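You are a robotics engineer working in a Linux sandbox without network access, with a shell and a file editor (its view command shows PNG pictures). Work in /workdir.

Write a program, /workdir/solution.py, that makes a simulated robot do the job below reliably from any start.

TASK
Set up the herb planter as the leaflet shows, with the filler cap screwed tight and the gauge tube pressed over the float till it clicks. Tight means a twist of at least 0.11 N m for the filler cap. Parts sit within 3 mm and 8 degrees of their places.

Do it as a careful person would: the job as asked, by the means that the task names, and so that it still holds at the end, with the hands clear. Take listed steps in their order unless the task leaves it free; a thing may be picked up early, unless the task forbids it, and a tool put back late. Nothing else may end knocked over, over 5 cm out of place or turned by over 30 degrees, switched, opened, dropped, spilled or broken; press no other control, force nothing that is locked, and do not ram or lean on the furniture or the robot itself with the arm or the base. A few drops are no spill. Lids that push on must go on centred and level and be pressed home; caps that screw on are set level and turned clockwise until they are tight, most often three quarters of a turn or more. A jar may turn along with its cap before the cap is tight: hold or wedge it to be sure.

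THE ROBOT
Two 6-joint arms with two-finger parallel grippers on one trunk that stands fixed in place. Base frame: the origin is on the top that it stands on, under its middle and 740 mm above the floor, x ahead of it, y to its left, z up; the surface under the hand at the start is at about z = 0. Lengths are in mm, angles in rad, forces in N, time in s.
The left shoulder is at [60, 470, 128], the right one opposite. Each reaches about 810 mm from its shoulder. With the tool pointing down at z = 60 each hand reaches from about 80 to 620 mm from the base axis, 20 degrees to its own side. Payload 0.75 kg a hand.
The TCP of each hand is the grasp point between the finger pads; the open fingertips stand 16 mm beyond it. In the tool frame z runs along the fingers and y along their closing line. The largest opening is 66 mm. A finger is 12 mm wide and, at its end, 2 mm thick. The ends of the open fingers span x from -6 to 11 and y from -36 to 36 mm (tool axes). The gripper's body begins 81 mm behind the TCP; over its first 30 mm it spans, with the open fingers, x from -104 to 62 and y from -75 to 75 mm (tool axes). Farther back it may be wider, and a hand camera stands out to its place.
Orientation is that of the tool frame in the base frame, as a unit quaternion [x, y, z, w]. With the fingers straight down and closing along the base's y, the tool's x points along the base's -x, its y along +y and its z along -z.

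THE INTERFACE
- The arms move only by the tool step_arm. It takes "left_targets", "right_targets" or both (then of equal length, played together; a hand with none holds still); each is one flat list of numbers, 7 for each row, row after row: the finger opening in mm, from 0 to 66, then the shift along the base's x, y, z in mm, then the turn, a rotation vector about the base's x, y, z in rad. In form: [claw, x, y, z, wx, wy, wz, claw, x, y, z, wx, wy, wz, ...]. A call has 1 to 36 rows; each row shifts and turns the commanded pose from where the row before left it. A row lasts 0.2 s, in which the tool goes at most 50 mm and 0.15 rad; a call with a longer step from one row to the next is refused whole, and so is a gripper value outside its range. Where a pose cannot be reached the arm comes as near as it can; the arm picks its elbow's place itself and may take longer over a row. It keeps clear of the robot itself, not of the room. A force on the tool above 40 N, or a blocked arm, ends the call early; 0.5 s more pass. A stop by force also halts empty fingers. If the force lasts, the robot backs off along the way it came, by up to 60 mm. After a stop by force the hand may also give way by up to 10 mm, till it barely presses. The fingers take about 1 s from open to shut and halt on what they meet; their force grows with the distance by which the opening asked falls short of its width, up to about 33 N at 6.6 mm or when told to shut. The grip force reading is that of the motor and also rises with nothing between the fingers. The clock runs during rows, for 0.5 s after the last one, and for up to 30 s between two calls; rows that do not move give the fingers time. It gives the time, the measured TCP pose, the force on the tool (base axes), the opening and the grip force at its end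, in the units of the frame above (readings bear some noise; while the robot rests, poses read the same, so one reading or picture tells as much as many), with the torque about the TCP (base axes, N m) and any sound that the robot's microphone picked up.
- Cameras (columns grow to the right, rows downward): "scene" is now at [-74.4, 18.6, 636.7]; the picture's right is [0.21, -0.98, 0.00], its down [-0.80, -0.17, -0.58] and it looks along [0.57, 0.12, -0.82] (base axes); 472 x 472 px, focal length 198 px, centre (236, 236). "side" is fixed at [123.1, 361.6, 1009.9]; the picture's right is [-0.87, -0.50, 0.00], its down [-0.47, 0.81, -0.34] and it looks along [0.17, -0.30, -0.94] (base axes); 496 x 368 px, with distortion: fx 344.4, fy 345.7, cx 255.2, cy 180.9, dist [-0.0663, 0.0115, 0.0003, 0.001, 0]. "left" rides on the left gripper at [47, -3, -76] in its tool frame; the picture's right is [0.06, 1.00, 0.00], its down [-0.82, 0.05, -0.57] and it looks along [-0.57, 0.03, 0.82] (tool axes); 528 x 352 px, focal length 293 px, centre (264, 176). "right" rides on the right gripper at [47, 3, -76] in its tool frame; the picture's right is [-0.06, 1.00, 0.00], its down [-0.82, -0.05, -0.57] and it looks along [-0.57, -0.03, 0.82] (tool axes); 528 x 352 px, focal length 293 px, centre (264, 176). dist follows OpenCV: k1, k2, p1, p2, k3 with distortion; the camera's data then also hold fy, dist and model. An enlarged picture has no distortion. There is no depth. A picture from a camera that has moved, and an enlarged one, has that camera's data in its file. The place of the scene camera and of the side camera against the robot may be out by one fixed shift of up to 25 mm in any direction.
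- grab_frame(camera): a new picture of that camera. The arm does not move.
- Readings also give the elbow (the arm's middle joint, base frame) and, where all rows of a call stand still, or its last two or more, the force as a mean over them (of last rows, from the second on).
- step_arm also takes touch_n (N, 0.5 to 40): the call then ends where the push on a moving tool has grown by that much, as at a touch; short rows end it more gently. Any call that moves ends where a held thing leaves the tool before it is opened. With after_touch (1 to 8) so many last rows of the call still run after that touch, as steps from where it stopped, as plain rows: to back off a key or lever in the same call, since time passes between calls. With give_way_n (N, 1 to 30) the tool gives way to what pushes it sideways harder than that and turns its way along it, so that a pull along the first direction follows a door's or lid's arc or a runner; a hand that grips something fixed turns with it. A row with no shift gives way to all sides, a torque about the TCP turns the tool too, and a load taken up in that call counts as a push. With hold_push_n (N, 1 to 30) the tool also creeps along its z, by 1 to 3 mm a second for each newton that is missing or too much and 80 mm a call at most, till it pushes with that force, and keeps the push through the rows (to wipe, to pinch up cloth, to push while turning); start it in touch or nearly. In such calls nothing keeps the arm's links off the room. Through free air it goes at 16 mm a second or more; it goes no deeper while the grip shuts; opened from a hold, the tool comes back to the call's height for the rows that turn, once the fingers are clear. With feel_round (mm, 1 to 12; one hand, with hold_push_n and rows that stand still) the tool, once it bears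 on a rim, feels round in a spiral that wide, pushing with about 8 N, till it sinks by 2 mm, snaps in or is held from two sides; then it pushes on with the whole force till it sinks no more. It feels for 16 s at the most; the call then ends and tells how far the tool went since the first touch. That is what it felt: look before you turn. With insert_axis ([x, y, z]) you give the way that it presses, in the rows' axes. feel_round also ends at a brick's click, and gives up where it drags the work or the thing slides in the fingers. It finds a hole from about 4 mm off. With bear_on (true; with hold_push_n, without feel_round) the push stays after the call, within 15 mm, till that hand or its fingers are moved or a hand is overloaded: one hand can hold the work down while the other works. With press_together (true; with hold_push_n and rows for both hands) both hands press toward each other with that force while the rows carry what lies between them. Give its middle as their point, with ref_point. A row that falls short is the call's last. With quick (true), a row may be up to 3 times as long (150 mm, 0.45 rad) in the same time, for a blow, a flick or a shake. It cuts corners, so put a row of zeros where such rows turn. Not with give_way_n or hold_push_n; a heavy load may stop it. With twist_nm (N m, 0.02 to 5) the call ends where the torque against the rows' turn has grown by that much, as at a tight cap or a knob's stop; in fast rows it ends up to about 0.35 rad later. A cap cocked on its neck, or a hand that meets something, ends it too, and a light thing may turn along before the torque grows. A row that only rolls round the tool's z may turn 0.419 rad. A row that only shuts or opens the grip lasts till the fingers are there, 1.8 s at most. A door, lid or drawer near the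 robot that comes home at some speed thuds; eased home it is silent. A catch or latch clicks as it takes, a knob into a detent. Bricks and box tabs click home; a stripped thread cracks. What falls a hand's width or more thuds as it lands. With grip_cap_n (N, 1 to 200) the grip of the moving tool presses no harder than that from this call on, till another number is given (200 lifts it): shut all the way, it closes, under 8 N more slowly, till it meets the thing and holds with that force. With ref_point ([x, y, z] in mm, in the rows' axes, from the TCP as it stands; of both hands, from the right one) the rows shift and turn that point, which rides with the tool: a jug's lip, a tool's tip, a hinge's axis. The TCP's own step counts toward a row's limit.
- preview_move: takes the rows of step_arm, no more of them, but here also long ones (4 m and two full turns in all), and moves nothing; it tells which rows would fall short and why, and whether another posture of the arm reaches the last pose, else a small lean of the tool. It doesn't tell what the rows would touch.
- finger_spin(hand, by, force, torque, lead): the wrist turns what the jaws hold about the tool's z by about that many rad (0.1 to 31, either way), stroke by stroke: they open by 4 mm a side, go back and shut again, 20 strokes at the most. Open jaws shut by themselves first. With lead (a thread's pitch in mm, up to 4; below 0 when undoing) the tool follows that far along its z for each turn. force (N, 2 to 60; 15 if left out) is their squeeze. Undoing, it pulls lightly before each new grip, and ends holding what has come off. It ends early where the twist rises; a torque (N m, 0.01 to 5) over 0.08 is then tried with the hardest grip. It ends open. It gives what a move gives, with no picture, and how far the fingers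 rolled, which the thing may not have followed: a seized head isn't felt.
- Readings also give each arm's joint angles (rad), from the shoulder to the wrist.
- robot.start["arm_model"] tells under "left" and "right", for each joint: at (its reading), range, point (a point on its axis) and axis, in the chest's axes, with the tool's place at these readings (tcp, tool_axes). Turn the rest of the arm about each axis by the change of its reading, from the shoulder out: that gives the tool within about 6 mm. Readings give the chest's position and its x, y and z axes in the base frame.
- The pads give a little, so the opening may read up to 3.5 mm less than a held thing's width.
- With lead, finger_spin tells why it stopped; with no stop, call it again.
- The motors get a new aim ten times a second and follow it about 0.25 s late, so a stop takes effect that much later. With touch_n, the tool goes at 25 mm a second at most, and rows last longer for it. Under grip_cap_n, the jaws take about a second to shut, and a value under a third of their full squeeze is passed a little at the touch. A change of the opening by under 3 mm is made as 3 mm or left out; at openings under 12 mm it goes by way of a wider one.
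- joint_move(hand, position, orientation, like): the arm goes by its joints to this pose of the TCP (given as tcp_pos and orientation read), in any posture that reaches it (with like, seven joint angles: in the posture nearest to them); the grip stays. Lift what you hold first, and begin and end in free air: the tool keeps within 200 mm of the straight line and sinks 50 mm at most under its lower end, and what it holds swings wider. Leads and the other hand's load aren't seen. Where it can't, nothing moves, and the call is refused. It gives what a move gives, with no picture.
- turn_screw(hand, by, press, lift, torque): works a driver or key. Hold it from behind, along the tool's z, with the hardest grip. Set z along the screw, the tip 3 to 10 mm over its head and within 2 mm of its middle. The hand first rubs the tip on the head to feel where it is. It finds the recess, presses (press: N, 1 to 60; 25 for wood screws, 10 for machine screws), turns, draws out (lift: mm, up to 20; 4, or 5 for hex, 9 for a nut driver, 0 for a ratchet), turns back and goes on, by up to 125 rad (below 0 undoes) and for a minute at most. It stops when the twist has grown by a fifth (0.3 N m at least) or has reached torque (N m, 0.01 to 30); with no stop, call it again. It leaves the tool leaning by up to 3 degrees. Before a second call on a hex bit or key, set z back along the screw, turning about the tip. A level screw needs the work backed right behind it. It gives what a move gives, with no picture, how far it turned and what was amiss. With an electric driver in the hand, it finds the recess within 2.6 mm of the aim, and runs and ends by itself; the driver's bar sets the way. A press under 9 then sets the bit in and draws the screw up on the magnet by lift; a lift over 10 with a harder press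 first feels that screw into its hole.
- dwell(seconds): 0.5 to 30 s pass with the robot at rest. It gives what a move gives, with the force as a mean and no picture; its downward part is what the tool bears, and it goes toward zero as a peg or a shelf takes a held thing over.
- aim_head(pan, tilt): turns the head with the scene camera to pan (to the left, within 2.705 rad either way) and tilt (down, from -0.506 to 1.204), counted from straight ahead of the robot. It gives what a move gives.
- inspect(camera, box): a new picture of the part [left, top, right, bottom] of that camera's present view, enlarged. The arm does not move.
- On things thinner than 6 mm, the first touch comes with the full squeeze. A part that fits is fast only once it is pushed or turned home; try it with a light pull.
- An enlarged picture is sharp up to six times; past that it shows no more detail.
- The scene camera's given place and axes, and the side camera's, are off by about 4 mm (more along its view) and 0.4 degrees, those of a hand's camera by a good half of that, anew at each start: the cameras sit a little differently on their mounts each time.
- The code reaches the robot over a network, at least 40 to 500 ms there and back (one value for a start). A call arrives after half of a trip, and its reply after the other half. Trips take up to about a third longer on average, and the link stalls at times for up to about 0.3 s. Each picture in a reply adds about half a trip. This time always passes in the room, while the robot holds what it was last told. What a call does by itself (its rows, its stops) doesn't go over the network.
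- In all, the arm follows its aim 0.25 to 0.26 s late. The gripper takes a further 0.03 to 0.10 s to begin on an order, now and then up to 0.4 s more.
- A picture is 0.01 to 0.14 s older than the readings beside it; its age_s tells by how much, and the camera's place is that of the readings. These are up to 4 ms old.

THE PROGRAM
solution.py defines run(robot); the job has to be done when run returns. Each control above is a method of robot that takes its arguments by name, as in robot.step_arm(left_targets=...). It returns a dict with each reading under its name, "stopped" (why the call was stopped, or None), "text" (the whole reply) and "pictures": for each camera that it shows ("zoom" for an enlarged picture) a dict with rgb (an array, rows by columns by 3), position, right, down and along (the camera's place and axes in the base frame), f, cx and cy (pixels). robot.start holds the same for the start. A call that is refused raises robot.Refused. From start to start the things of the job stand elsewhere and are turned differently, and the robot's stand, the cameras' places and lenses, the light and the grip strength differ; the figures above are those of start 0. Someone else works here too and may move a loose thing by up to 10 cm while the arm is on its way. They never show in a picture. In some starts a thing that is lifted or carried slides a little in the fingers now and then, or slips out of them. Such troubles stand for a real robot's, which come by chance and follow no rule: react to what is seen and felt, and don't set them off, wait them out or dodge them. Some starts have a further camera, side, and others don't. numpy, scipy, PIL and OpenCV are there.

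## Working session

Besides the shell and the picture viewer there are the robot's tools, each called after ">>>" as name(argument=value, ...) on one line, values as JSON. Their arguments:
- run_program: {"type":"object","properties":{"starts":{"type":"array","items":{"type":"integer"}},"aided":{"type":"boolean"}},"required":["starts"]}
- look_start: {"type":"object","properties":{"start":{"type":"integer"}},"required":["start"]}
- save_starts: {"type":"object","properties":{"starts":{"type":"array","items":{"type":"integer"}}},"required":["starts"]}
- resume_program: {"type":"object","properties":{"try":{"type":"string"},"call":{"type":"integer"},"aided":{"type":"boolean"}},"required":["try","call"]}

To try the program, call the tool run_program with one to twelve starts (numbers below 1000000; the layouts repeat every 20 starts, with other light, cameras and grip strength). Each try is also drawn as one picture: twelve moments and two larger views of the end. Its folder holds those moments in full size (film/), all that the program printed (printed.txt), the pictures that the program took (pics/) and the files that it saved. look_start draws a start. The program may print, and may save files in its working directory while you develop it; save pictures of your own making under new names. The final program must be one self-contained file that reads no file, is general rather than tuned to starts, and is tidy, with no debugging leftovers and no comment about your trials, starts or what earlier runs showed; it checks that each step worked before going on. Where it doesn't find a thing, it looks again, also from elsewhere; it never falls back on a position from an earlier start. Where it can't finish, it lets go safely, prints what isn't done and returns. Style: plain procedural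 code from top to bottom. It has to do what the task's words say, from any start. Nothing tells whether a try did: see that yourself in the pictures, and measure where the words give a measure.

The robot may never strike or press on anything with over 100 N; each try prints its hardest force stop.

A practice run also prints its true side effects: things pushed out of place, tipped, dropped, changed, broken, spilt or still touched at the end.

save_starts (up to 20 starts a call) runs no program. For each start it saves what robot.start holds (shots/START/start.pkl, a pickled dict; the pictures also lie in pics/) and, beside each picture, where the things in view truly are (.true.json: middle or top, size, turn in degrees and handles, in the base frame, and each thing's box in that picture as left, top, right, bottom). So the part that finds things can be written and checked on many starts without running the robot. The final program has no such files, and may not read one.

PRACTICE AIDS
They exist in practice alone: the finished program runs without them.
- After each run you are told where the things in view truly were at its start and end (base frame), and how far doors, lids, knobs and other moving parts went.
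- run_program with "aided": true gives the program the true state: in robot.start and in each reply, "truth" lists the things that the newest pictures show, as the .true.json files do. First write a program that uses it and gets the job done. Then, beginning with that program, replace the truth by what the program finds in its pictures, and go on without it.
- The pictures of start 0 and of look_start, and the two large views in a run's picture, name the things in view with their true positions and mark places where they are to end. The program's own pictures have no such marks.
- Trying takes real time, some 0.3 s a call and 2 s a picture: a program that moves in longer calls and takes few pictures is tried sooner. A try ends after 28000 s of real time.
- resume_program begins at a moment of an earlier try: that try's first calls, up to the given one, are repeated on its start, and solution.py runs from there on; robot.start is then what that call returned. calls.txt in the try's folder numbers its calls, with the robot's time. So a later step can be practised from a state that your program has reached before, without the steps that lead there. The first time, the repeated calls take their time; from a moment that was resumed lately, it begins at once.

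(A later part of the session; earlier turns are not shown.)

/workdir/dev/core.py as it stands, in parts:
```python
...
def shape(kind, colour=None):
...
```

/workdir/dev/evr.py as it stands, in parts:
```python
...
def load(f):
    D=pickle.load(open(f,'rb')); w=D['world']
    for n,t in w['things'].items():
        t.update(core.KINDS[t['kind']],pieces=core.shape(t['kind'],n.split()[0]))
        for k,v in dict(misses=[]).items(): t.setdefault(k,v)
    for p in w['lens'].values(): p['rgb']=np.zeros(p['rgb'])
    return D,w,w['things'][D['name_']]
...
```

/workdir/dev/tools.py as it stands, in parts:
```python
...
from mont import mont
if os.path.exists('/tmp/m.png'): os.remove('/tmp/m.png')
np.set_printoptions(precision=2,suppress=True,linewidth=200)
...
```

>>> run_program(starts=[188,189,190,191,192,193,194,195,196,197,198,199])

```text
start 188: the program ran to its end; ended at 922 s after 669 calls; force stops 0; side effects: none; picture: runs/027_start188/film.png
truly, at the start (base frame, mm): herb planter middle [312.0, 92.0, 35.0], turned -83.0 degrees; orange basil pot middle [322.0, 329.0, 35.0], turned -87.0 degrees; orange basil marker middle [233.0, 420.0, 45.0], turned -87.0 degrees; small cloche middle [412.0, -182.0, 37.0], turned -89.0 degrees; blue parsley pot middle [237.0, 325.0, 35.0], turned -87.0 degrees; blue parsley marker middle [402.0, 428.0, 45.0], turned -87.0 degrees; small cloche middle [327.0, -183.0, 37.0], turned -89.0 degrees; yellow chives pot middle [407.0, 333.0, 35.0], turned -87.0 degrees; yellow chives marker middle [318.0, 424.0, 45.0], turned -87.0 degrees; small cloche middle [242.0, -184.0, 37.0], turned -89.0 degrees; red-tipped float middle [328.0, -278.0, 35.0], turned -89.0 degrees; gauge tube middle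 [413.0, -277.0, 38.0], turned -89.0 degrees; filler cap middle [244.0, -279.0, 13.0], turned -89.0 degrees; grey parts tray middle [328.0, -223.0, 8.0], turned -89.0 degrees; planter leaflet middle [582.0, 101.0, 133.0], turned -90.0 degrees; grey parts tray middle [320.0, 369.0, 10.0], turned -87.0 degrees
truly, at the end (base frame, mm): herb planter middle [309.0, 92.0, 35.0], turned -84.0 degrees; orange basil pot middle [282.0, 195.0, 52.0], turned -82.0 degrees; orange basil marker middle [335.0, 200.0, 96.0], turned -84.0 degrees; small cloche middle [283.0, 196.0, 88.0], turned -42.0 degrees; blue parsley pot middle [290.0, 125.0, 52.0], turned -89.0 degrees; blue parsley marker middle [342.0, 131.0, 96.0], turned -84.0 degrees; small cloche middle [290.0, 125.0, 88.0], turned -36.0 degrees; yellow chives pot middle [296.0, 56.0, 52.0], turned -80.0 degrees; yellow chives marker middle [350.0, 62.0, 96.0], turned -84.0 degrees; small cloche middle [296.0, 56.0, 88.0], turned -130.0 degrees; red-tipped float middle [349.0, -14.0, 74.0], turned -75.0 degrees; gauge tube middle [349.0, -14.0, 89.0], turned -56.0 degrees; filler cap middle [294.0, -20.0, 65.0], turned -39.0 degrees; grey parts tray middle [328.0, -223.0, 8.0], turned -89.0 degrees; grey parts tray middle [318.0, 369.0, 10.0], turned -87.0 degrees

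start 189: the program ran to its end; ended at 1044 s after 761 calls; force stops 0; side effects: none; picture: runs/027_start189/film.png
truly, at the start (base frame, mm): herb planter middle [381.0, 84.0, 35.0], turned -92.0 degrees; orange basil pot middle [364.0, 366.0, 35.0], turned -92.0 degrees; orange basil marker middle [282.0, 464.0, 45.0], turned -92.0 degrees; small cloche middle [449.0, -160.0, 37.0], turned -92.0 degrees; blue parsley pot middle [279.0, 369.0, 35.0], turned -92.0 degrees; blue parsley marker middle [452.0, 459.0, 45.0], turned -92.0 degrees; small cloche middle [364.0, -158.0, 37.0], turned -92.0 degrees; yellow chives pot middle [449.0, 364.0, 35.0], turned -92.0 degrees; yellow chives marker middle [367.0, 461.0, 45.0], turned -92.0 degrees; small cloche middle [279.0, -156.0, 37.0], turned -92.0 degrees; red-tipped float middle [361.0, -253.0, 35.0], turned -92.0 degrees; gauge tube middle [446.0, -255.0, 38.0], turned -92.0 degrees; filler cap middle [277.0, -251.0, 13.0], turned -92.0 degrees; grey parts tray middle [363.0, -198.0, 8.0], turned -92.0 degrees; planter leaflet middle [635.0, 19.0, 133.0], turned -89.0 degrees
truly, at the end (base frame, mm): herb planter middle [373.0, 81.0, 35.0], turned -95.0 degrees; orange basil pot middle [366.0, 187.0, 52.0], turned -89.0 degrees; orange basil marker middle [420.0, 182.0, 96.0], turned -95.0 degrees; small cloche middle [361.0, 116.0, 88.0], turned -27.0 degrees; blue parsley pot middle [361.0, 117.0, 52.0], turned -104.0 degrees; blue parsley marker middle [413.0, 113.0, 96.0], turned -95.0 degrees; small cloche middle [366.0, 188.0, 88.0], turned -30.0 degrees; yellow chives pot middle [354.0, 48.0, 52.0], turned -91.0 degrees; yellow chives marker middle [407.0, 43.0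, 96.0], turned -94.0 degrees; small cloche middle [355.0, 48.0, 88.0], turned -136.0 degrees; red-tipped float middle [393.0, -31.0, 74.0], turned -58.0 degrees; gauge tube middle [393.0, -31.0, 89.0], turned -80.0 degrees; filler cap middle [338.0, -26.0, 65.0], turned -39.0 degrees; grey parts tray middle [366.0, 406.0, 10.0], turned -92.0 degrees; grey parts tray middle [363.0, -198.0, 8.0], turned -92.0 degrees
cap: it sits askew in the fingers

start 190: the program ran to its end; ended at 1231 s after 700 calls; force stops 0; side effects: none; picture: runs/027_start190/film.png
truly, at the start (base frame, mm): herb planter middle [368.0, 110.0, 35.0], turned -104.0 degrees; orange basil pot middle [359.0, 383.0, 35.0], turned -89.0 degrees; orange basil marker middle [272.0, 476.0, 45.0], turned -89.0 degrees; small cloche middle [445.0, -174.0, 37.0], turned -89.0 degrees; blue parsley pot middle [274.0, 381.0, 35.0], turned -89.0 degrees; blue parsley marker middle [442.0, 479.0, 45.0], turned -89.0 degrees; small cloche middle [360.0, -175.0, 37.0], turned -89.0 degrees; yellow chives pot middle [444.0, 384.0, 35.0], turned -89.0 degrees; yellow chives marker middle [357.0, 478.0, 45.0], turned -89.0 degrees; small cloche middle [275.0, -176.0, 37.0], turned -89.0 degrees; red-tipped float middle [361.0, -270.0, 35.0], turned -89.0 degrees; gauge tube middle [446.0, -269.0, 38.0], turned -89.0 degrees; filler cap middle [276.0, -271.0, 13.0], turned -89.0 degrees; grey parts tray middle [360.0, -215.0, 8.0], turned -89.0 degrees; grey parts tray middle [358.0, 423.0, 10.0], turned -89.0 degrees
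truly, at the end (base frame, mm): herb planter middle [360.0, 112.0, 35.0], turned -107.0 degrees; orange basil pot middle [376.0, 217.0, 52.0], turned -113.0 degrees; orange basil marker middle [427.0, 201.0, 96.0], turned 73.0 degrees; small cloche middle [334.0, 82.0, 88.0], turned -17.0 degrees; blue parsley pot middle [355.0, 150.0, 52.0], turned -110.0 degrees; blue parsley marker middle [406.0, 134.0, 96.0], turned 74.0 degrees; small cloche middle [356.0, 150.0, 88.0], turned -26.0 degrees; yellow chives pot middle [334.0, 83.0, 52.0], turned -108.0 degrees; yellow chives marker middle [386.0, 68.0, 96.0], turned -106.0 degrees; small cloche middle [376.0, 217.0, 88.0], turned -20.0 degrees; red-tipped float middle [356.0, -2.0, 74.0], turned -23.0 degrees; gauge tube middle [356.0, -2.0, 89.0], turned -17.0 degrees; filler cap middle [303.0, 14.0, 65.0], turned -45.0 degrees; grey parts tray middle [357.0, 423.0, 10.0], turned -89.0 degrees; grey parts tray middle [360.0, -217.0, 8.0], turned -89.0 degrees
orange pot: it is not where it was

start 191: the program ran to its end; ended at 1011 s after 705 calls; force stops 0; side effects: none; picture: runs/027_start191/film.png
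truly, at the start (base frame, mm): herb planter middle [326.0, 110.0, 35.0], turned -76.0 degrees; orange basil pot middle [321.0, 352.0, 35.0], turned -89.0 degrees; orange basil marker middle [234.0, 445.0, 45.0], turned -89.0 degrees; small cloche middle [395.0, -150.0, 37.0], turned -90.0 degrees; blue parsley pot middle [236.0, 350.0, 35.0], turned -89.0 degrees; blue parsley marker middle [404.0, 449.0, 45.0], turned -89.0 degrees; small cloche middle [310.0, -150.0, 37.0], turned -90.0 degrees; yellow chives pot middle [406.0, 354.0, 35.0], turned -89.0 degrees; yellow chives marker middle [319.0, 447.0, 45.0], turned -89.0 degrees; small cloche middle [225.0, -150.0, 37.0], turned -90.0 degrees; red-tipped float middle [310.0, -245.0, 35.0], turned -90.0 degrees; gauge tube middle [395.0, -245.0, 38.0], turned -90.0 degrees; filler cap middle [225.0, -245.0, 13.0], turned -90.0 degrees; planter leaflet middle [575.0, 133.0, 133.0], turned -92.0 degrees; grey parts tray middle [310.0, -190.0, 8.0], turned -90.0 degrees; grey parts tray middle [320.0, 392.0, 10.0], turned -89.0 degrees
truly, at the end (base frame, mm): herb planter middle [320.0, 108.0, 35.0], turned -78.0 degrees; orange basil pot middle [282.0, 207.0, 52.0], turned -82.0 degrees; orange basil marker middle [334.0, 218.0, 96.0], turned -77.0 degrees; small cloche middle [298.0, 140.0, 88.0], turned -48.0 degrees; blue parsley pot middle [297.0, 139.0, 52.0], turned -76.0 degrees; blue parsley marker middle [347.0, 150.0, 96.0], turned -78.0 degrees; small cloche middle [311.0, 70.0, 88.0], turned -21.0 degrees; yellow chives pot middle [312.0, 70.0, 52.0], turned -72.0 degrees; yellow chives marker middle [363.0, 82.0, 96.0], turned -78.0 degrees; small cloche middle [282.0, 207.0, 88.0], turned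 -69.0 degrees; red-tipped float middle [372.0, 6.0, 74.0], turned -23.0 degrees; gauge tube middle [372.0, 7.0, 89.0], turned -21.0 degrees; filler cap middle [319.0, -5.0, 65.0], turned -37.0 degrees; grey parts tray middle [309.0, -191.0, 8.0], turned -90.0 degrees; grey parts tray middle [319.0, 392.0, 10.0], turned -89.0 degrees
cap: it sits askew in the fingers

start 192: the program ran to its end; ended at 882 s after 663 calls; force stops 0; side effects: none; picture: runs/027_start192/film.png
truly, at the start (base frame, mm): herb planter middle [334.0, 60.0, 35.0], turned -79.0 degrees; orange basil pot middle [314.0, 312.0, 35.0], turned -84.0 degrees; orange basil marker middle [220.0, 398.0, 45.0], turned -84.0 degrees; small cloche middle [420.0, -227.0, 37.0], turned -92.0 degrees; blue parsley pot middle [229.0, 304.0, 35.0], turned -84.0 degrees; blue parsley marker middle [390.0, 415.0, 45.0], turned -84.0 degrees; small cloche middle [335.0, -225.0, 37.0], turned -92.0 degrees; yellow chives pot middle [399.0, 320.0, 35.0], turned -84.0 degrees; yellow chives marker middle [305.0, 407.0, 45.0], turned -84.0 degrees; small cloche middle [250.0, -222.0, 37.0], turned -92.0 degrees; red-tipped float middle [332.0, -320.0, 35.0], turned -92.0 degrees; gauge tube middle [417.0, -322.0, 38.0], turned -92.0 degrees; filler cap middle [247.0, -317.0, 13.0], turned -92.0 degrees; grey parts tray middle [334.0, -265.0, 8.0], turned -92.0 degrees; grey parts tray middle [310.0, 352.0, 10.0], turned -84.0 degrees
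truly, at the end (base frame, mm): herb planter middle [330.0, 58.0, 35.0], turned -81.0 degrees; orange basil pot middle [297.0, 159.0, 52.0], turned -72.0 degrees; orange basil marker middle [349.0, 167.0, 96.0], turned -81.0 degrees; small cloche middle [297.0, 160.0, 88.0], turned -24.0 degrees; blue parsley pot middle [308.0, 91.0, 52.0], turned -71.0 degrees; blue parsley marker middle [359.0, 98.0, 96.0], turned -81.0 degrees; small cloche middle [320.0, 20.0, 88.0], turned -63.0 degrees; yellow chives pot middle [320.0, 20.0, 52.0], turned -77.0 degrees; yellow chives marker middle [372.0, 30.0, 96.0], turned -80.0 degrees; small cloche middle [307.0, 91.0, 88.0], turned -26.0 degrees; red-tipped float middle [376.0, -46.0, 74.0], turned -63.0 degrees; gauge tube middle [376.0, -46.0, 89.0], turned -68.0 degrees; filler cap middle [322.0, -55.0, 65.0], turned -43.0 degrees; grey parts tray middle [334.0, -265.0, 8.0], turned -92.0 degrees; grey parts tray middle [310.0, 352.0, 10.0], turned -84.0 degrees

start 193: the program ran to its end; ended at 1249 s after 804 calls; force stops 0; side effects: none; picture: runs/027_start193/film.png
truly, at the start (base frame, mm): herb planter middle [345.0, 120.0, 35.0], turned 10.0 degrees; orange basil pot middle [370.0, 335.0, 35.0], turned -92.0 degrees; orange basil marker middle [287.0, 432.0, 45.0], turned -92.0 degrees; small cloche middle [450.0, -217.0, 37.0], turned -84.0 degrees; blue parsley pot middle [285.0, 337.0, 35.0], turned -92.0 degrees; blue parsley marker middle [457.0, 428.0, 45.0], turned -92.0 degrees; small cloche middle [366.0, -225.0, 37.0], turned -84.0 degrees; yellow chives pot middle [455.0, 333.0, 35.0], turned -92.0 degrees; yellow chives marker middle [372.0, 430.0, 45.0],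 turned -92.0 degrees; small cloche middle [281.0, -234.0, 37.0], turned -84.0 degrees; red-tipped float middle [375.0, -320.0, 35.0], turned -84.0 degrees; gauge tube middle [460.0, -311.0, 38.0], turned -84.0 degrees; filler cap middle [291.0, -328.0, 13.0], turned -84.0 degrees; grey parts tray middle [371.0, 375.0, 10.0], turned -92.0 degrees; grey parts tray middle [370.0, -265.0, 8.0], turned -84.0 degrees
truly, at the end (base frame, mm): herb planter middle [347.0, 122.0, 35.0], turned 11.0 degrees; orange basil pot middle [248.0, 87.0, 52.0], turned -110.0 degrees; orange basil marker middle [238.0, 138.0, 96.0], turned 11.0 degrees; small cloche middle [248.0, 87.0, 88.0], turned -14.0 degrees; blue parsley pot middle [316.0, 99.0, 52.0], turned -81.0 degrees; blue parsley marker middle [306.0, 154.0, 96.0], turned 11.0 degrees; small cloche middle [385.0, 113.0, 88.0], turned -21.0 degrees; yellow chives pot middle [384.0, 113.0, 52.0], turned -88.0 degrees; yellow chives marker middle [374.0, 165.0, 96.0], turned 12.0 degrees; small cloche middle [316.0, 100.0, 88.0], turned -49.0 degrees; red-tipped float middle [450.0, 172.0, 74.0], turned 46.0 degrees; gauge tube middle [450.0, 172.0, 89.0], turned 2.0 degrees; filler cap middle [460.0, 118.0, 65.0], turned 12.0 degrees; grey parts tray middle [370.0, -265.0, 8.0], turned -84.0 degrees; grey parts tray middle [369.0, 375.0, 10.0], turned -91.0 degrees

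start 194: the program ran to its end; ended at 1148 s after 772 calls; force stops 0; side effects: none; picture: runs/027_start194/film.png
truly, at the start (base frame, mm): herb planter middle [322.0, 120.0, 35.0], turned -4.0 degrees; orange basil pot middle [367.0, 350.0, 35.0], turned -89.0 degrees; orange basil marker middle [281.0, 444.0, 45.0], turned -89.0 degrees; small cloche middle [448.0, -188.0, 37.0], turned -87.0 degrees; blue parsley pot middle [282.0, 349.0, 35.0], turned -89.0 degrees; blue parsley marker middle [451.0, 446.0, 45.0], turned -89.0 degrees; small cloche middle [363.0, -193.0, 37.0], turned -87.0 degrees; yellow chives pot middle [452.0, 351.0, 35.0], turned -89.0 degrees; yellow chives marker middle [366.0, 445.0, 45.0], turned -89.0 degrees; small cloche middle [278.0, -198.0, 37.0], turned -87.0 degrees; red-tipped float middle [369.0, -288.0, 35.0], turned -87.0 degrees; gauge tube middle [453.0, -283.0, 38.0], turned -87.0 degrees; filler cap middle [284.0, -293.0, 13.0], turned -87.0 degrees; grey parts tray middle [365.0, -233.0, 8.0], turned -87.0 degrees; planter leaflet middle [633.0, 117.0, 133.0], turned -90.0 degrees
truly, at the end (base frame, mm): herb planter middle [324.0, 127.0, 35.0], turned -1.0 degrees; orange basil pot middle [219.0, 114.0, 52.0], turned -101.0 degrees; orange basil marker middle [220.0, 166.0, 96.0], turned -1.0 degrees; small cloche middle [358.0, 112.0, 88.0], turned -34.0 degrees; blue parsley pot middle [288.0, 112.0, 52.0], turned -92.0 degrees; blue parsley marker middle [290.0, 164.0, 96.0], turned -1.0 degrees; small cloche middle [218.0, 113.0, 88.0], turned -8.0 degrees; yellow chives pot middle [358.0, 111.0, 52.0], turned -98.0 degrees; yellow chives marker middle [359.0, 164.0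, 96.0], turned -1.0 degrees; small cloche middle [288.0, 113.0, 88.0], turned -42.0 degrees; red-tipped float middle [435.0, 154.0, 74.0], turned 19.0 degrees; gauge tube middle [434.0, 154.0, 89.0], turned 0.0 degrees; filler cap middle [433.0, 99.0, 65.0], turned -27.0 degrees; grey parts tray middle [365.0, -234.0, 8.0], turned -87.0 degrees; grey parts tray middle [366.0, 390.0, 10.0], turned -89.0 degrees
cap: it is not where it was

start 195: the program ran to its end; ended at 1229 s after 747 calls; force stops 0; side effects: none; picture: runs/027_start195/film.png
truly, at the start (base frame, mm): herb planter middle [349.0, 167.0, 35.0], turned 180.0 degrees; orange basil pot middle [373.0, 362.0, 35.0], turned -87.0 degrees; orange basil marker middle [283.0, 452.0, 45.0], turned -87.0 degrees; small cloche middle [448.0, -160.0, 37.0], turned -88.0 degrees; blue parsley pot middle [288.0, 358.0, 35.0], turned -87.0 degrees; blue parsley marker middle [453.0, 461.0, 45.0], turned -87.0 degrees; small cloche middle [363.0, -163.0, 37.0], turned -88.0 degrees; yellow chives pot middle [457.0, 366.0, 35.0], turned -87.0 degrees; yellow chives marker middle [368.0, 457.0, 45.0], turned -87.0 degrees; small cloche middle [278.0, -166.0, 37.0], turned -88.0 degrees; red-tipped float middle [366.0, -258.0, 35.0], turned -88.0 degrees; gauge tube middle [451.0, -255.0, 38.0], turned -88.0 degrees; filler cap middle [281.0, -261.0, 13.0], turned -88.0 degrees; grey parts tray middle [364.0, -203.0, 8.0], turned -88.0 degrees; planter leaflet middle [625.0, 71.0, 133.0], turned -92.0 degrees; grey parts tray middle [371.0, 402.0, 10.0], turned -87.0 degrees
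truly, at the end (base frame, mm): herb planter middle [349.0, 172.0, 35.0], turned 178.0 degrees; orange basil pot middle [455.0, 183.0, 52.0], turned -87.0 degrees; orange basil marker middle [453.0, 131.0, 96.0], turned -2.0 degrees; small cloche middle [386.0, 187.0, 88.0], turned -17.0 degrees; blue parsley pot middle [385.0, 187.0, 52.0], turned -85.0 degrees; blue parsley marker middle [383.0, 134.0, 96.0], turned -2.0 degrees; small cloche middle [454.0, 183.0, 88.0], turned -13.0 degrees; yellow chives pot middle [316.0, 189.0, 52.0], turned -98.0 degrees; yellow chives marker middle [313.0, 136.0, 96.0], turned -2.0 degrees; small cloche middle [316.0, 189.0, 88.0], turned -37.0 degrees; red-tipped float middle [238.0, 147.0, 74.0], turned -19.0 degrees; gauge tube middle [238.0, 147.0, 89.0], turned -29.0 degrees; filler cap middle [240.0, 202.0, 65.0], turned 0.0 degrees; grey parts tray middle [364.0, -203.0, 8.0], turned -88.0 degrees; grey parts tray middle [368.0, 401.0, 10.0], turned -87.0 degrees; planter leaflet middle [625.0, 71.0, 133.0], turned -92.0 degrees

start 196: the program ran to its end; ended at 1087 s after 777 calls; force stops 0; side effects: none; picture: runs/027_start196/film.png
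truly, at the start (base frame, mm): herb planter middle [370.0, 99.0, 35.0], turned -177.0 degrees; orange basil pot middle [356.0, 376.0, 35.0], turned -97.0 degrees; orange basil marker middle [283.0, 480.0, 45.0], turned -97.0 degrees; small cloche middle [466.0, -161.0, 37.0], turned -88.0 degrees; blue parsley pot middle [272.0, 386.0, 35.0], turned -97.0 degrees; blue parsley marker middle [452.0, 461.0, 45.0], turned -97.0 degrees; small cloche middle [381.0, -164.0, 37.0], turned -88.0 degrees; yellow chives pot middle [441.0, 366.0, 35.0], turned -97.0 degrees; yellow chives marker middle [367.0, 470.0, 45.0], turned -97.0 degrees; small cloche middle [296.0, -167.0, 37.0], turned -88.0 degrees; red-tipped float middle [384.0, -259.0, 35.0], turned -88.0 degrees; gauge tube middle [469.0, -256.0, 38.0], turned -88.0 degrees; filler cap middle [300.0, -261.0, 13.0], turned -88.0 degrees; grey parts tray middle [383.0, -204.0, 8.0], turned -88.0 degrees; grey parts tray middle [361.0, 416.0, 10.0], turned -97.0 degrees
truly, at the end (base frame, mm): herb planter middle [369.0, 103.0, 35.0], turned -178.0 degrees; orange basil pot middle [473.0, 123.0, 52.0], turned -77.0 degrees; orange basil marker middle [475.0, 72.0, 96.0], turned -178.0 degrees; small cloche middle [403.0, 121.0, 88.0], turned -16.0 degrees; blue parsley pot middle [404.0, 121.0, 52.0], turned -82.0 degrees; blue parsley marker middle [405.0, 67.0, 96.0], turned -178.0 degrees; small cloche middle [473.0, 123.0, 88.0], turned -32.0 degrees; yellow chives pot middle [333.0, 119.0, 52.0], turned -88.0 degrees; yellow chives marker middle [336.0, 65.0, 96.0], turned -178.0 degrees; small cloche middle [333.0, 119.0, 88.0], turned -44.0 degrees; red-tipped float middle [260.0, 71.0, 74.0],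 turned 29.0 degrees; gauge tube middle [260.0, 71.0, 89.0], turned 1.0 degrees; filler cap middle [258.0, 126.0, 65.0], turned 20.0 degrees; grey parts tray middle [360.0, 416.0, 10.0], turned -97.0 degrees; grey parts tray middle [382.0, -205.0, 8.0], turned -88.0 degrees

start 197: the program ran to its end; ended at 941 s after 702 calls; force stops 0; side effects: none; picture: runs/027_start197/film.png
truly, at the start (base frame, mm): herb planter middle [378.0, 80.0, 35.0], turned -102.0 degrees; orange basil pot middle [324.0, 370.0, 35.0], turned -87.0 degrees; orange basil marker middle [234.0, 460.0, 45.0], turned -87.0 degrees; small cloche middle [400.0, -158.0, 37.0], turned -89.0 degrees; blue parsley pot middle [239.0, 365.0, 35.0], turned -87.0 degrees; blue parsley marker middle [403.0, 470.0, 45.0], turned -87.0 degrees; small cloche middle [315.0, -159.0, 37.0], turned -89.0 degrees; yellow chives pot middle [409.0, 375.0, 35.0], turned -87.0 degrees; yellow chives marker middle [319.0, 465.0, 45.0], turned -87.0 degrees; small cloche middle [230.0, -161.0, 37.0], turned -89.0 degrees; red-tipped float middle [317.0, -254.0, 35.0], turned -89.0 degrees; gauge tube middle [402.0, -253.0, 38.0], turned -89.0 degrees; filler cap middle [232.0, -256.0, 13.0], turned -89.0 degrees; grey parts tray middle [316.0, -199.0, 8.0], turned -89.0 degrees; grey parts tray middle [322.0, 410.0, 10.0], turned -87.0 degrees
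truly, at the end (base frame, mm): herb planter middle [379.0, 61.0, 35.0], turned -99.0 degrees; orange basil pot middle [379.0, 167.0, 52.0], turned -82.0 degrees; orange basil marker middle [432.0, 159.0, 96.0], turned -100.0 degrees; small cloche middle [380.0, 167.0, 88.0], turned -7.0 degrees; blue parsley pot middle [368.0, 98.0, 52.0], turned -95.0 degrees; blue parsley marker middle [419.0, 90.0, 96.0], turned -99.0 degrees; small cloche middle [357.0, 29.0, 88.0], turned -43.0 degrees; yellow chives pot middle [357.0, 29.0, 52.0], turned -104.0 degrees; yellow chives marker middle [409.0, 20.0, 96.0], turned -99.0 degrees; small cloche middle [368.0, 98.0, 88.0], turned -46.0 degrees; red-tipped float middle [390.0, -52.0, 74.0], turned -70.0 degrees; gauge tube middle [390.0, -52.0, 89.0], turned -57.0 degrees; filler cap middle [336.0, -44.0, 65.0], turned -35.0 degrees; grey parts tray middle [321.0, 410.0, 10.0], turned -86.0 degrees; grey parts tray middle [316.0, -200.0, 8.0], turned -89.0 degrees
cloche 2: it is not where it was

start 198: the program ran to its end; ended at 991 s after 714 calls; force stops 0; side effects: none; picture: runs/027_start198/film.png
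truly, at the start (base frame, mm): herb planter middle [332.0, -4.0, 35.0], turned -97.0 degrees; orange basil pot middle [321.0, 268.0, 35.0], turned -87.0 degrees; orange basil marker middle [231.0, 358.0, 45.0], turned -87.0 degrees; small cloche middle [414.0, -286.0, 37.0], turned -97.0 degrees; blue parsley pot middle [236.0, 264.0, 35.0], turned -87.0 degrees; blue parsley marker middle [401.0, 367.0, 45.0], turned -87.0 degrees; small cloche middle [330.0, -276.0, 37.0], turned -97.0 degrees; yellow chives pot middle [406.0, 272.0, 35.0], turned -87.0 degrees; yellow chives marker middle [316.0, 363.0, 45.0], turned -87.0 degrees; small cloche middle [245.0, -265.0, 37.0], turned -97.0 degrees; red-tipped float middle [318.0, -370.0, 35.0], turned -97.0 degrees; gauge tube middle [402.0, -380.0, 38.0], turned -97.0 degrees; filler cap middle [234.0, -359.0, 13.0], turned -97.0 degrees; grey parts tray middle [319.0, 308.0, 10.0], turned -87.0 degrees; grey parts tray middle [325.0, -315.0, 8.0], turned -97.0 degrees
truly, at the end (base frame, mm): herb planter middle [323.0, 1.0, 35.0], turned -100.0 degrees; orange basil pot middle [326.0, 107.0, 52.0], turned -92.0 degrees; orange basil marker middle [378.0, 97.0, 96.0], turned -100.0 degrees; small cloche middle [327.0, 107.0, 88.0], turned 26.0 degrees; blue parsley pot middle [313.0, 38.0, 52.0], turned -87.0 degrees; blue parsley marker middle [366.0, 29.0, 96.0], turned -99.0 degrees; small cloche middle [302.0, -32.0, 88.0], turned -65.0 degrees; yellow chives pot middle [302.0, -32.0, 52.0], turned -115.0 degrees; yellow chives marker middle [354.0, -40.0, 96.0], turned -101.0 degrees; small cloche middle [312.0, 39.0, 88.0], turned -87.0 degrees; red-tipped float middle [333.0, -113.0, 74.0], turned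 -54.0 degrees; gauge tube middle [333.0, -113.0, 89.0], turned -54.0 degrees; filler cap middle [279.0, -103.0, 65.0], turned -41.0 degrees; grey parts tray middle [325.0, -315.0, 8.0], turned -97.0 degrees; grey parts tray middle [319.0, 308.0, 10.0], turned -87.0 degrees
cloche 1: it is not where it was

start 199: the program ran to its end; ended at 1640 s after 887 calls; force stops 0; side effects: none; picture: runs/027_start199/film.png
truly, at the start (base frame, mm): herb planter middle [426.0, 94.0, 35.0], turned 80.0 degrees; orange basil pot middle [363.0, 372.0, 35.0], turned -95.0 degrees; orange basil marker middle [286.0, 473.0, 45.0], turned -95.0 degrees; small cloche middle [451.0, -156.0, 37.0], turned -91.0 degrees; blue parsley pot middle [278.0, 379.0, 35.0], turned -95.0 degrees; blue parsley marker middle [455.0, 459.0, 45.0], turned -95.0 degrees; small cloche middle [366.0, -154.0, 37.0], turned -91.0 degrees; yellow chives pot middle [447.0, 364.0, 35.0], turned -95.0 degrees; yellow chives marker middle [371.0, 466.0, 45.0], turned -95.0 degrees; small cloche middle [281.0, -153.0, 37.0], turned -91.0 degrees; red-tipped float middle [365.0, -249.0, 35.0], turned -91.0 degrees; gauge tube middle [450.0, -251.0, 38.0], turned -91.0 degrees; filler cap middle [280.0, -248.0, 13.0], turned -91.0 degrees; grey parts tray middle [366.0, -194.0, 8.0], turned -91.0 degrees; planter leaflet middle [627.0, 96.0, 133.0], turned -90.0 degrees; grey parts tray middle [366.0, 411.0, 10.0], turned -95.0 degrees
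truly, at the end (base frame, mm): herb planter middle [421.0, 97.0, 35.0], turned 82.0 degrees; orange basil pot middle [423.0, -8.0, 52.0], turned -172.0 degrees; orange basil marker middle [370.0, -2.0, 96.0], turned 82.0 degrees; small cloche middle [432.0, 62.0, 88.0], turned -25.0 degrees; blue parsley pot middle [433.0, 61.0, 52.0], turned -94.0 degrees; blue parsley marker middle [378.0, 68.0, 96.0], turned -98.0 degrees; small cloche middle [442.0, 131.0, 88.0], turned -18.0 degrees; yellow chives pot middle [443.0, 131.0, 52.0], turned -85.0 degrees; yellow chives marker middle [388.0, 137.0, 96.0], turned 82.0 degrees; small cloche middle [423.0, -9.0, 88.0], turned -32.0 degrees; red-tipped float middle [407.0, 210.0, 74.0], turned -31.0 degrees; gauge tube middle [408.0, 210.0, 89.0], turned 10.0 degrees; filler cap middle [462.0, 203.0, 65.0], turned 22.0 degrees; grey parts tray middle [366.0, 411.0, 10.0], turned -95.0 degrees; grey parts tray middle [366.0, -194.0, 8.0], turned -91.0 degrees
cloche 2: it is not where it was
```

```bash
cd /workdir && cp -r dev/src dev/src_v21 && cp solution.py dev/solution_v21.py && ls runs/027_start188/pics | head -12; ls runs/027_start188/; sed -n 1,14p runs/027_start188/calls.txt | cut -c1-150
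```

```text
000_left.json
000_left.png
000_right.json
000_right.png
000_scene.json
000_scene.png
000_side.json
000_side.png
005_zoom.json
005_zoom.png
006_zoom.json
006_zoom.png
calls.txt
film
film.png
pics
printed.txt
solution.py
1 1.6 s step_arm
2 7.5 s step_arm
3 12.1 s step_arm
4 12.2 s inspect
5 21.1 s inspect
6 21.4 s inspect
7 22.0 s inspect
8 22.2 s inspect
9 22.4 s inspect
10 22.6 s inspect
11 56.8 s step_arm
12 57.0 s grab_frame
13 60.7 s step_arm
14 60.8 s grab_frame
```

View /workdir/runs/027_start199/film.png

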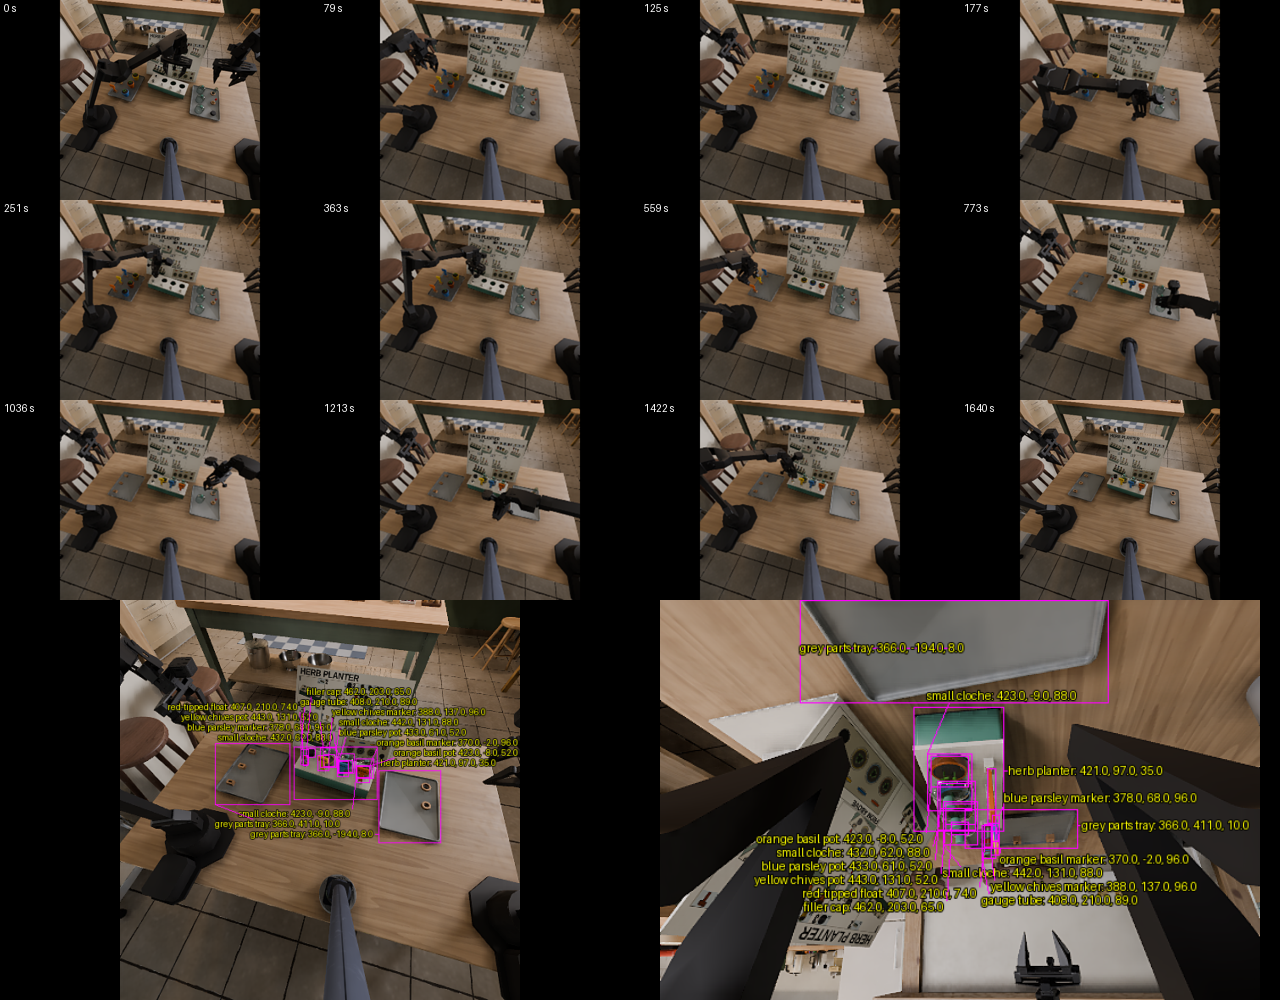

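```bash
cd /workdir && cat > dev/leaf.py <<'EOF'
import sys, glob, json, cv2, numpy as np
ims=[]
for d in sys.argv[1:]:
    z=sorted(glob.glob(d+'/pics/*_zoom.png'))[2]
    im=cv2.imread(z); h,w=im.shape[:2]
    im=im[int(h*.2):int(h*.8), int(w*.17):int(w*.83)]
    im=cv2.resize(im,(480,436),interpolation=cv2.INTER_CUBIC)
    im=np.clip(im.astype(float)*200/np.percentile(im.reshape(-1,3),85,axis=0),0,255).astype(np.uint8)
    cv2.putText(im,d[-3:],(5,25),0,0.8,(0,0,255),2); ims.append(im)
while len(ims)%4: ims.append(ims[0]*0)
cv2.imwrite('/tmp/m.png',np.vstack([np.hstack(ims[i:i+4]) for i in range(0,len(ims),4)]))
EOF
python3 dev/leaf.py runs/027_*
```

```text
(no output)
```

View /tmp/m.png

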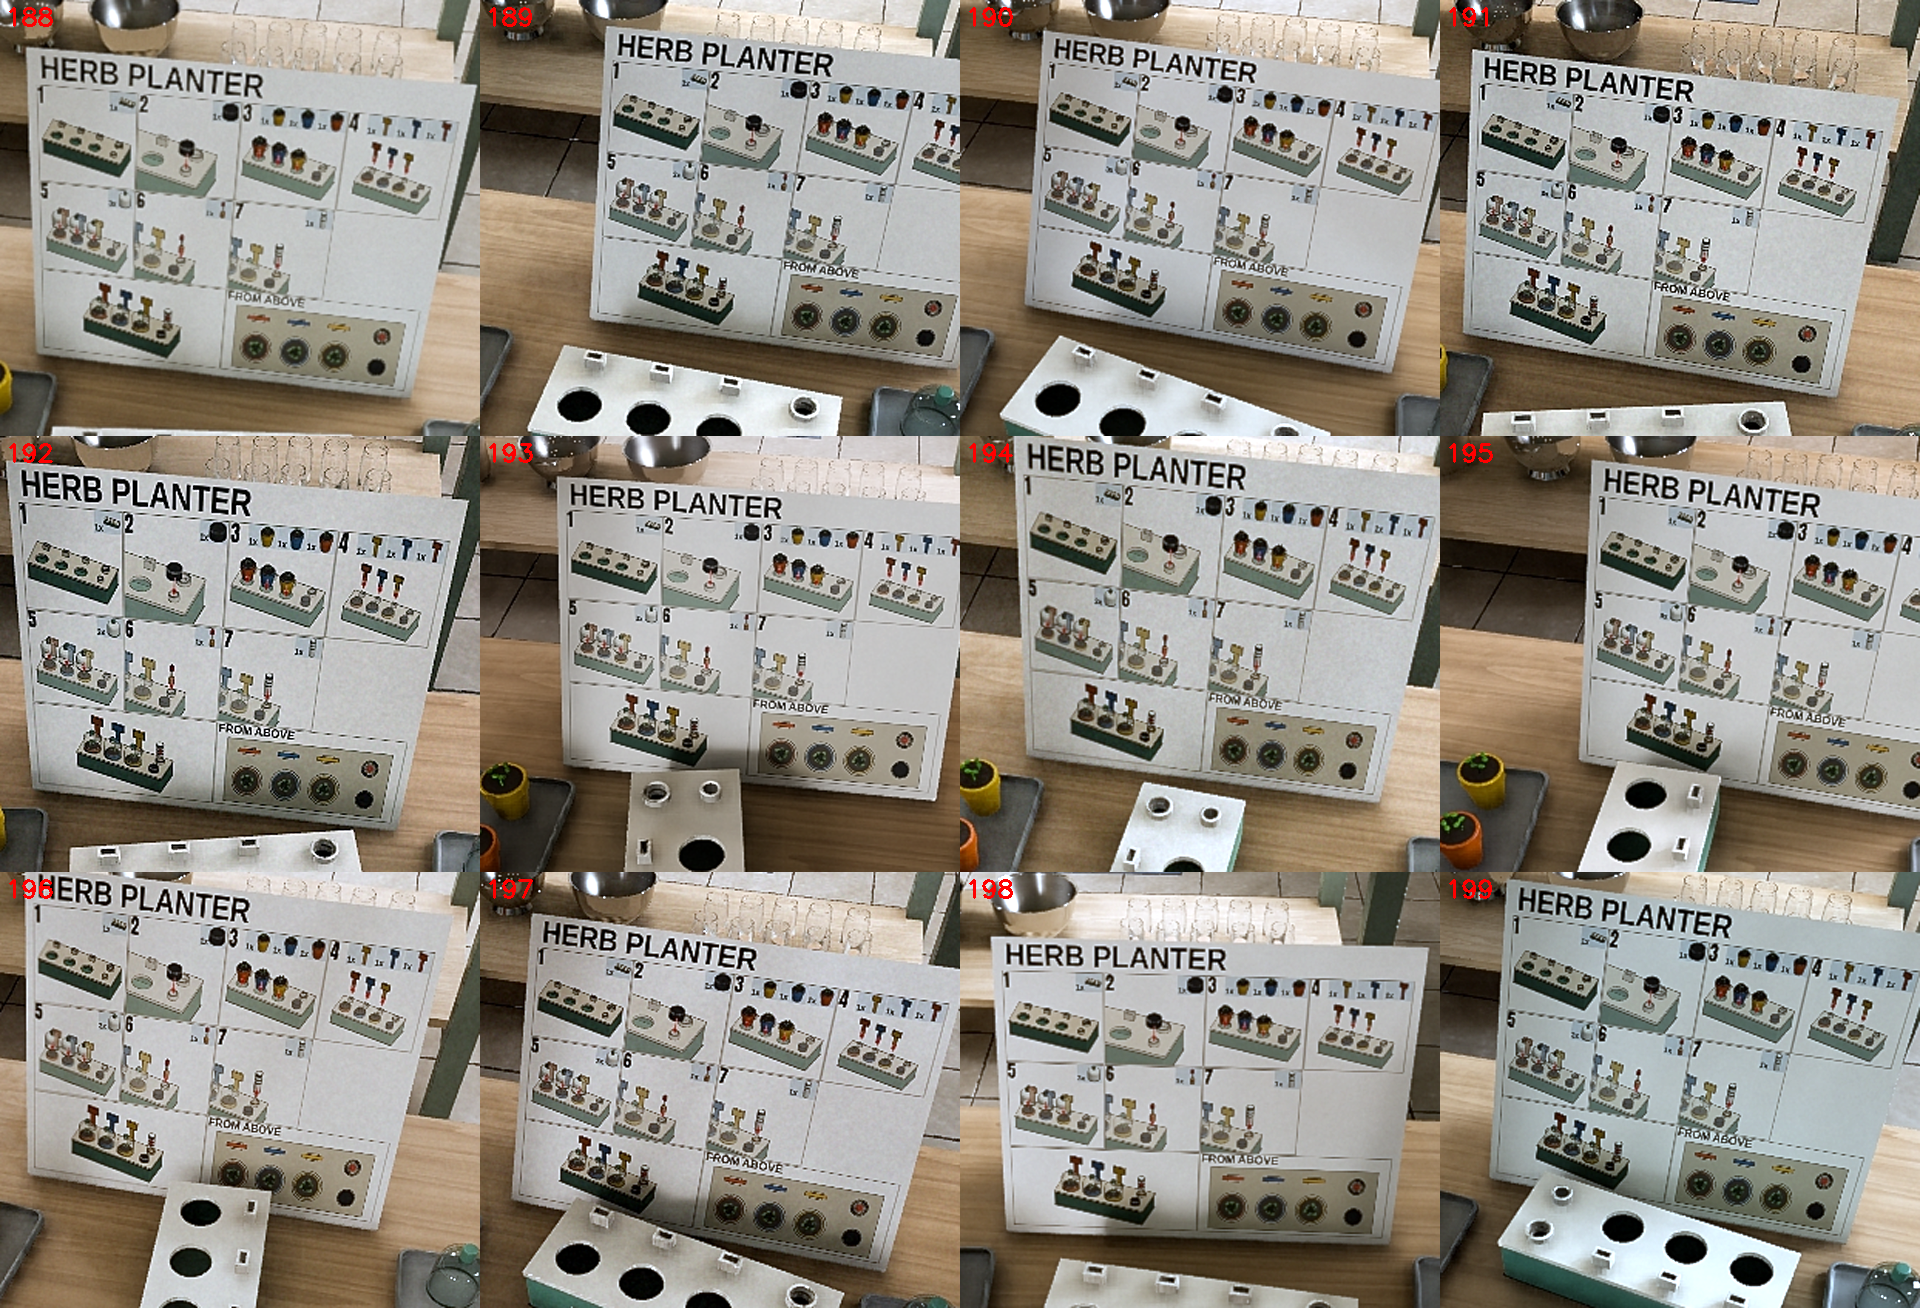

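```bash
cd /workdir && cat > dev/a.py <<'EOF'
import pickle, glob, numpy as np
first=True
for d in sorted(glob.glob('runs/02[34]_*')):
    try: L=pickle.load(open(d+'/log.pkl','rb'))['log']
    except Exception as e: print(d,e); continue
    sp=[(i,r) for i,(n,k,r) in enumerate(L) if n=='finger_spin' and not isinstance(r,str)]
    if not sp: continue
    if first: print(sp[-1][1]['text'][:1500]); print(sp[-2][1]['text'][:400]); first=False
    def yaw(i):
        for n,k,r in L[i:i+4]:
            t={x['name']:x for x in (r.get('truth') or [])} if not isinstance(r,str) and r.get('pictures') else {}
            if 'filler cap' in t and 'herb planter' in t: return (t['filler cap']['yaw']-t['herb planter']['yaw'], t['filler cap']['centre'][2], t['herb planter']['yaw'])
        return (np.nan,)*3
    ys=np.array([yaw(i) for i,r in sp])
    print(d[-12:], len(sp), 'rolled %.1f'%sum(r['fingers rolled'] for i,r in sp), 'last %.2f'%sp[-1][1]['fingers rolled'], 'dyaw', ((-np.diff(ys[:,0]))%360)[-4:].round(), 'z',ys[-3:,1], 'pl',ys[-2:,2], (sp[-1][1]['stopped'] or '')[:90])
EOF
python3 dev/a.py
```

```text
time_s: 307.1
left_tcp_pos: [387.8, 215.3, 77.5]
left_orientation: [0.23, 0.973, 0.001, -0.021]
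left_wrist_force: [0.3, -0.8, -0.3]
left_mean force: [0.08, 0.31, -0.27]
left_moment: [0.0, 0.09, -0.02]
left_width: 47.6
left_grip_force: 0.0
left_joint angles: [0.653, 0.309, 0.0, 1.67, 0.019, 1.204, 0.18]
left_elbow: [177.0, 380.1, 396.0]
right_tcp_pos: [331.1, -304.1, 247.1]
right_orientation: [-0.669, 0.706, 0.156, 0.173]
right_wrist_force: [1.2, -0.3, 0.4]
right_mean force: [0.5, 0.1, 0.69]
right_moment: [-0.05, 0.07, 0.03]
right_width: 65.5
right_grip_force: 0.0
right_joint angles: [0.281, -0.278, 0.0, 1.874, 0.443, 1.389, -1.285]
right_elbow: [36.1, -476.9, 432.9]
chest position: [-0.1, -0.2, 128.0]
chest axes: [[1.0, 0.0, 0.0], [0.0, 1.0, 0.0], [0.0, 0.0, 1.0]]
head pan, tilt: [0.222, 1.054]
fingers rolled: 0.314
strokes: 2
stopped: the twist at the wrist rose to the torque asked for
time_s: 285.7
left_tcp_pos: [388.5, 214.3, 77.0]
left_orientation: [0.645, 0.764, -0.008, -0.018]
left_wrist_force: [-0.8, 0.3, 0.1]
left_mean force: [-0.41, 0.37, 0.08]
left_moment: [-0.04, 0.01, 0.02]
left_width: 47.6
left_grip_force: 0.1
left_joint angles: [0.654, 0.311, 0.0, 1.667, 0.014, 1.201, -0.754]
left_elbow: [178.0, 380.0, 395.0]
right_tcp_pos: [331.1, -304.1, 247.1]
right_orientation: 
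023_start160 9 rolled 12.3 last 0.31 dyaw [85. 85. 85. 35.] z [66. 65. 65.] pl [109. 109.] the twist at the wrist rose to the torque asked for
023_start161 9 rolled 12.3 last 0.31 dyaw [85. 85. 84. 35.] z [66. 65. 65.] pl [-98. -98.] the twist at the wrist rose to the torque asked for
023_start162 9 rolled 12.3 last 0.31 dyaw [86. 85. 83. 35.] z [66. 65. 65.] pl [160. 160.] the twist at the wrist rose to the torque asked for
023_start163 12 rolled 17.0 last 0.49 dyaw [85. 85. 85. 46.] z [66. 65. 65.] pl [-101. -101.] the twist at the wrist rose to the torque asked for
023_start164 10 rolled 14.2 last 0.66 dyaw [83. 87. 87. 59.] z [66. 65. 65.] pl [-163. -163.] the twist at the wrist rose to the torque asked for
023_start165 10 rolled 13.5 last 0.00 dyaw [86. 84. 83.  2.] z [65. 65. 65.] pl [-6. -6.] the twist at the wrist rose to the torque asked for
023_start166 9 rolled 12.3 last 0.31 dyaw [85. 84. 86. 38.] z [66. 65. 65.] pl [-87. -87.] the twist at the wrist rose to the torque asked for
023_start167 9 rolled 12.3 last 0.31 dyaw [86. 86. 82. 34.] z [66. 65. 65.] pl [0. 1.] the twist at the wrist rose to the torque asked for
023_start168 10 rolled 13.8 last 0.31 dyaw [82. 86. 87. 35.] z [66. 65. 65.] pl [-84. -84.] the twist at the wrist rose to the torque asked for
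023_start169 9 rolled 12.3 last 0.31 dyaw [86. 84. 86. 35.] z [66. 65. 65.] pl [-94. -94.] the twist at the wrist rose to the torque asked for
023_start170 9 rolled 12.7 last 0.65 dyaw [84. 83. 88. 50.] z [66. 65. 65.] pl [-108. -109.] the twist at the wrist rose to the torque asked for
024_start162 9 rolled 12.3 last 0.31 dyaw [86. 86. 83. 30.] z [66. 65. 65.] pl [159. 159.] the twist at the wrist rose to the torque asked for
024_start172 10 rolled 14.2 last 0.66 dyaw [84. 86. 86. 62.] z [66. 65. 65.] pl [-81. -81.] the twist at the wrist rose to the torque asked for
024_start173 9 rolled 12.1 last 0.14 dyaw [85. 86. 85. 26.] z [66. 65. 65.] pl [12. 12.] the twist at the wrist rose to the torque asked for
024_start174 9 rolled 12.3 last 0.30 dyaw [87. 85. 86. 28.] z [66. 65. 65.] pl [0. 0.] the twist at the wrist rose to the torque asked for
024_start175 9 rolled 12.4 last 0.40 dyaw [86. 85. 85. 35.] z [66. 65. 65.] pl [178. 177.] the twist at the wrist rose to the torque asked for
024_start176 9 rolled 12.7 last 0.68 dyaw [85. 86. 85. 31.] z [66. 65. 65.] pl [-179. -179.] the twist at the wrist rose to the torque asked for
024_start177 9 rolled 12.7 last 0.68 dyaw [86. 84. 86. 34.] z [66. 65. 65.] pl [-105. -105.] the twist at the wrist rose to the torque asked for
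024_start178 10 rolled 13.6 last 0.14 dyaw [85. 84. 86. 25.] z [66. 65. 65.] pl [-100. -101.] the twist at the wrist rose to the torque asked for
024_start179 9 rolled 12.4 last 0.40 dyaw [85. 79. 86. 40.] z [66. 65. 65.] pl [81. 81.] the twist at the wrist rose to the torque asked for
024_start180 9 rolled 12.3 last 0.31 dyaw [86. 85. 85. 36.] z [66. 65. 65.] pl [109. 109.] the twist at the wrist rose to the torque asked for
024_start181 9 rolled 12.3 last 0.31 dyaw [86. 85. 85. 37.] z [66. 65. 65.] pl [-97. -97.] the twist at the wrist rose to the torque asked for
```

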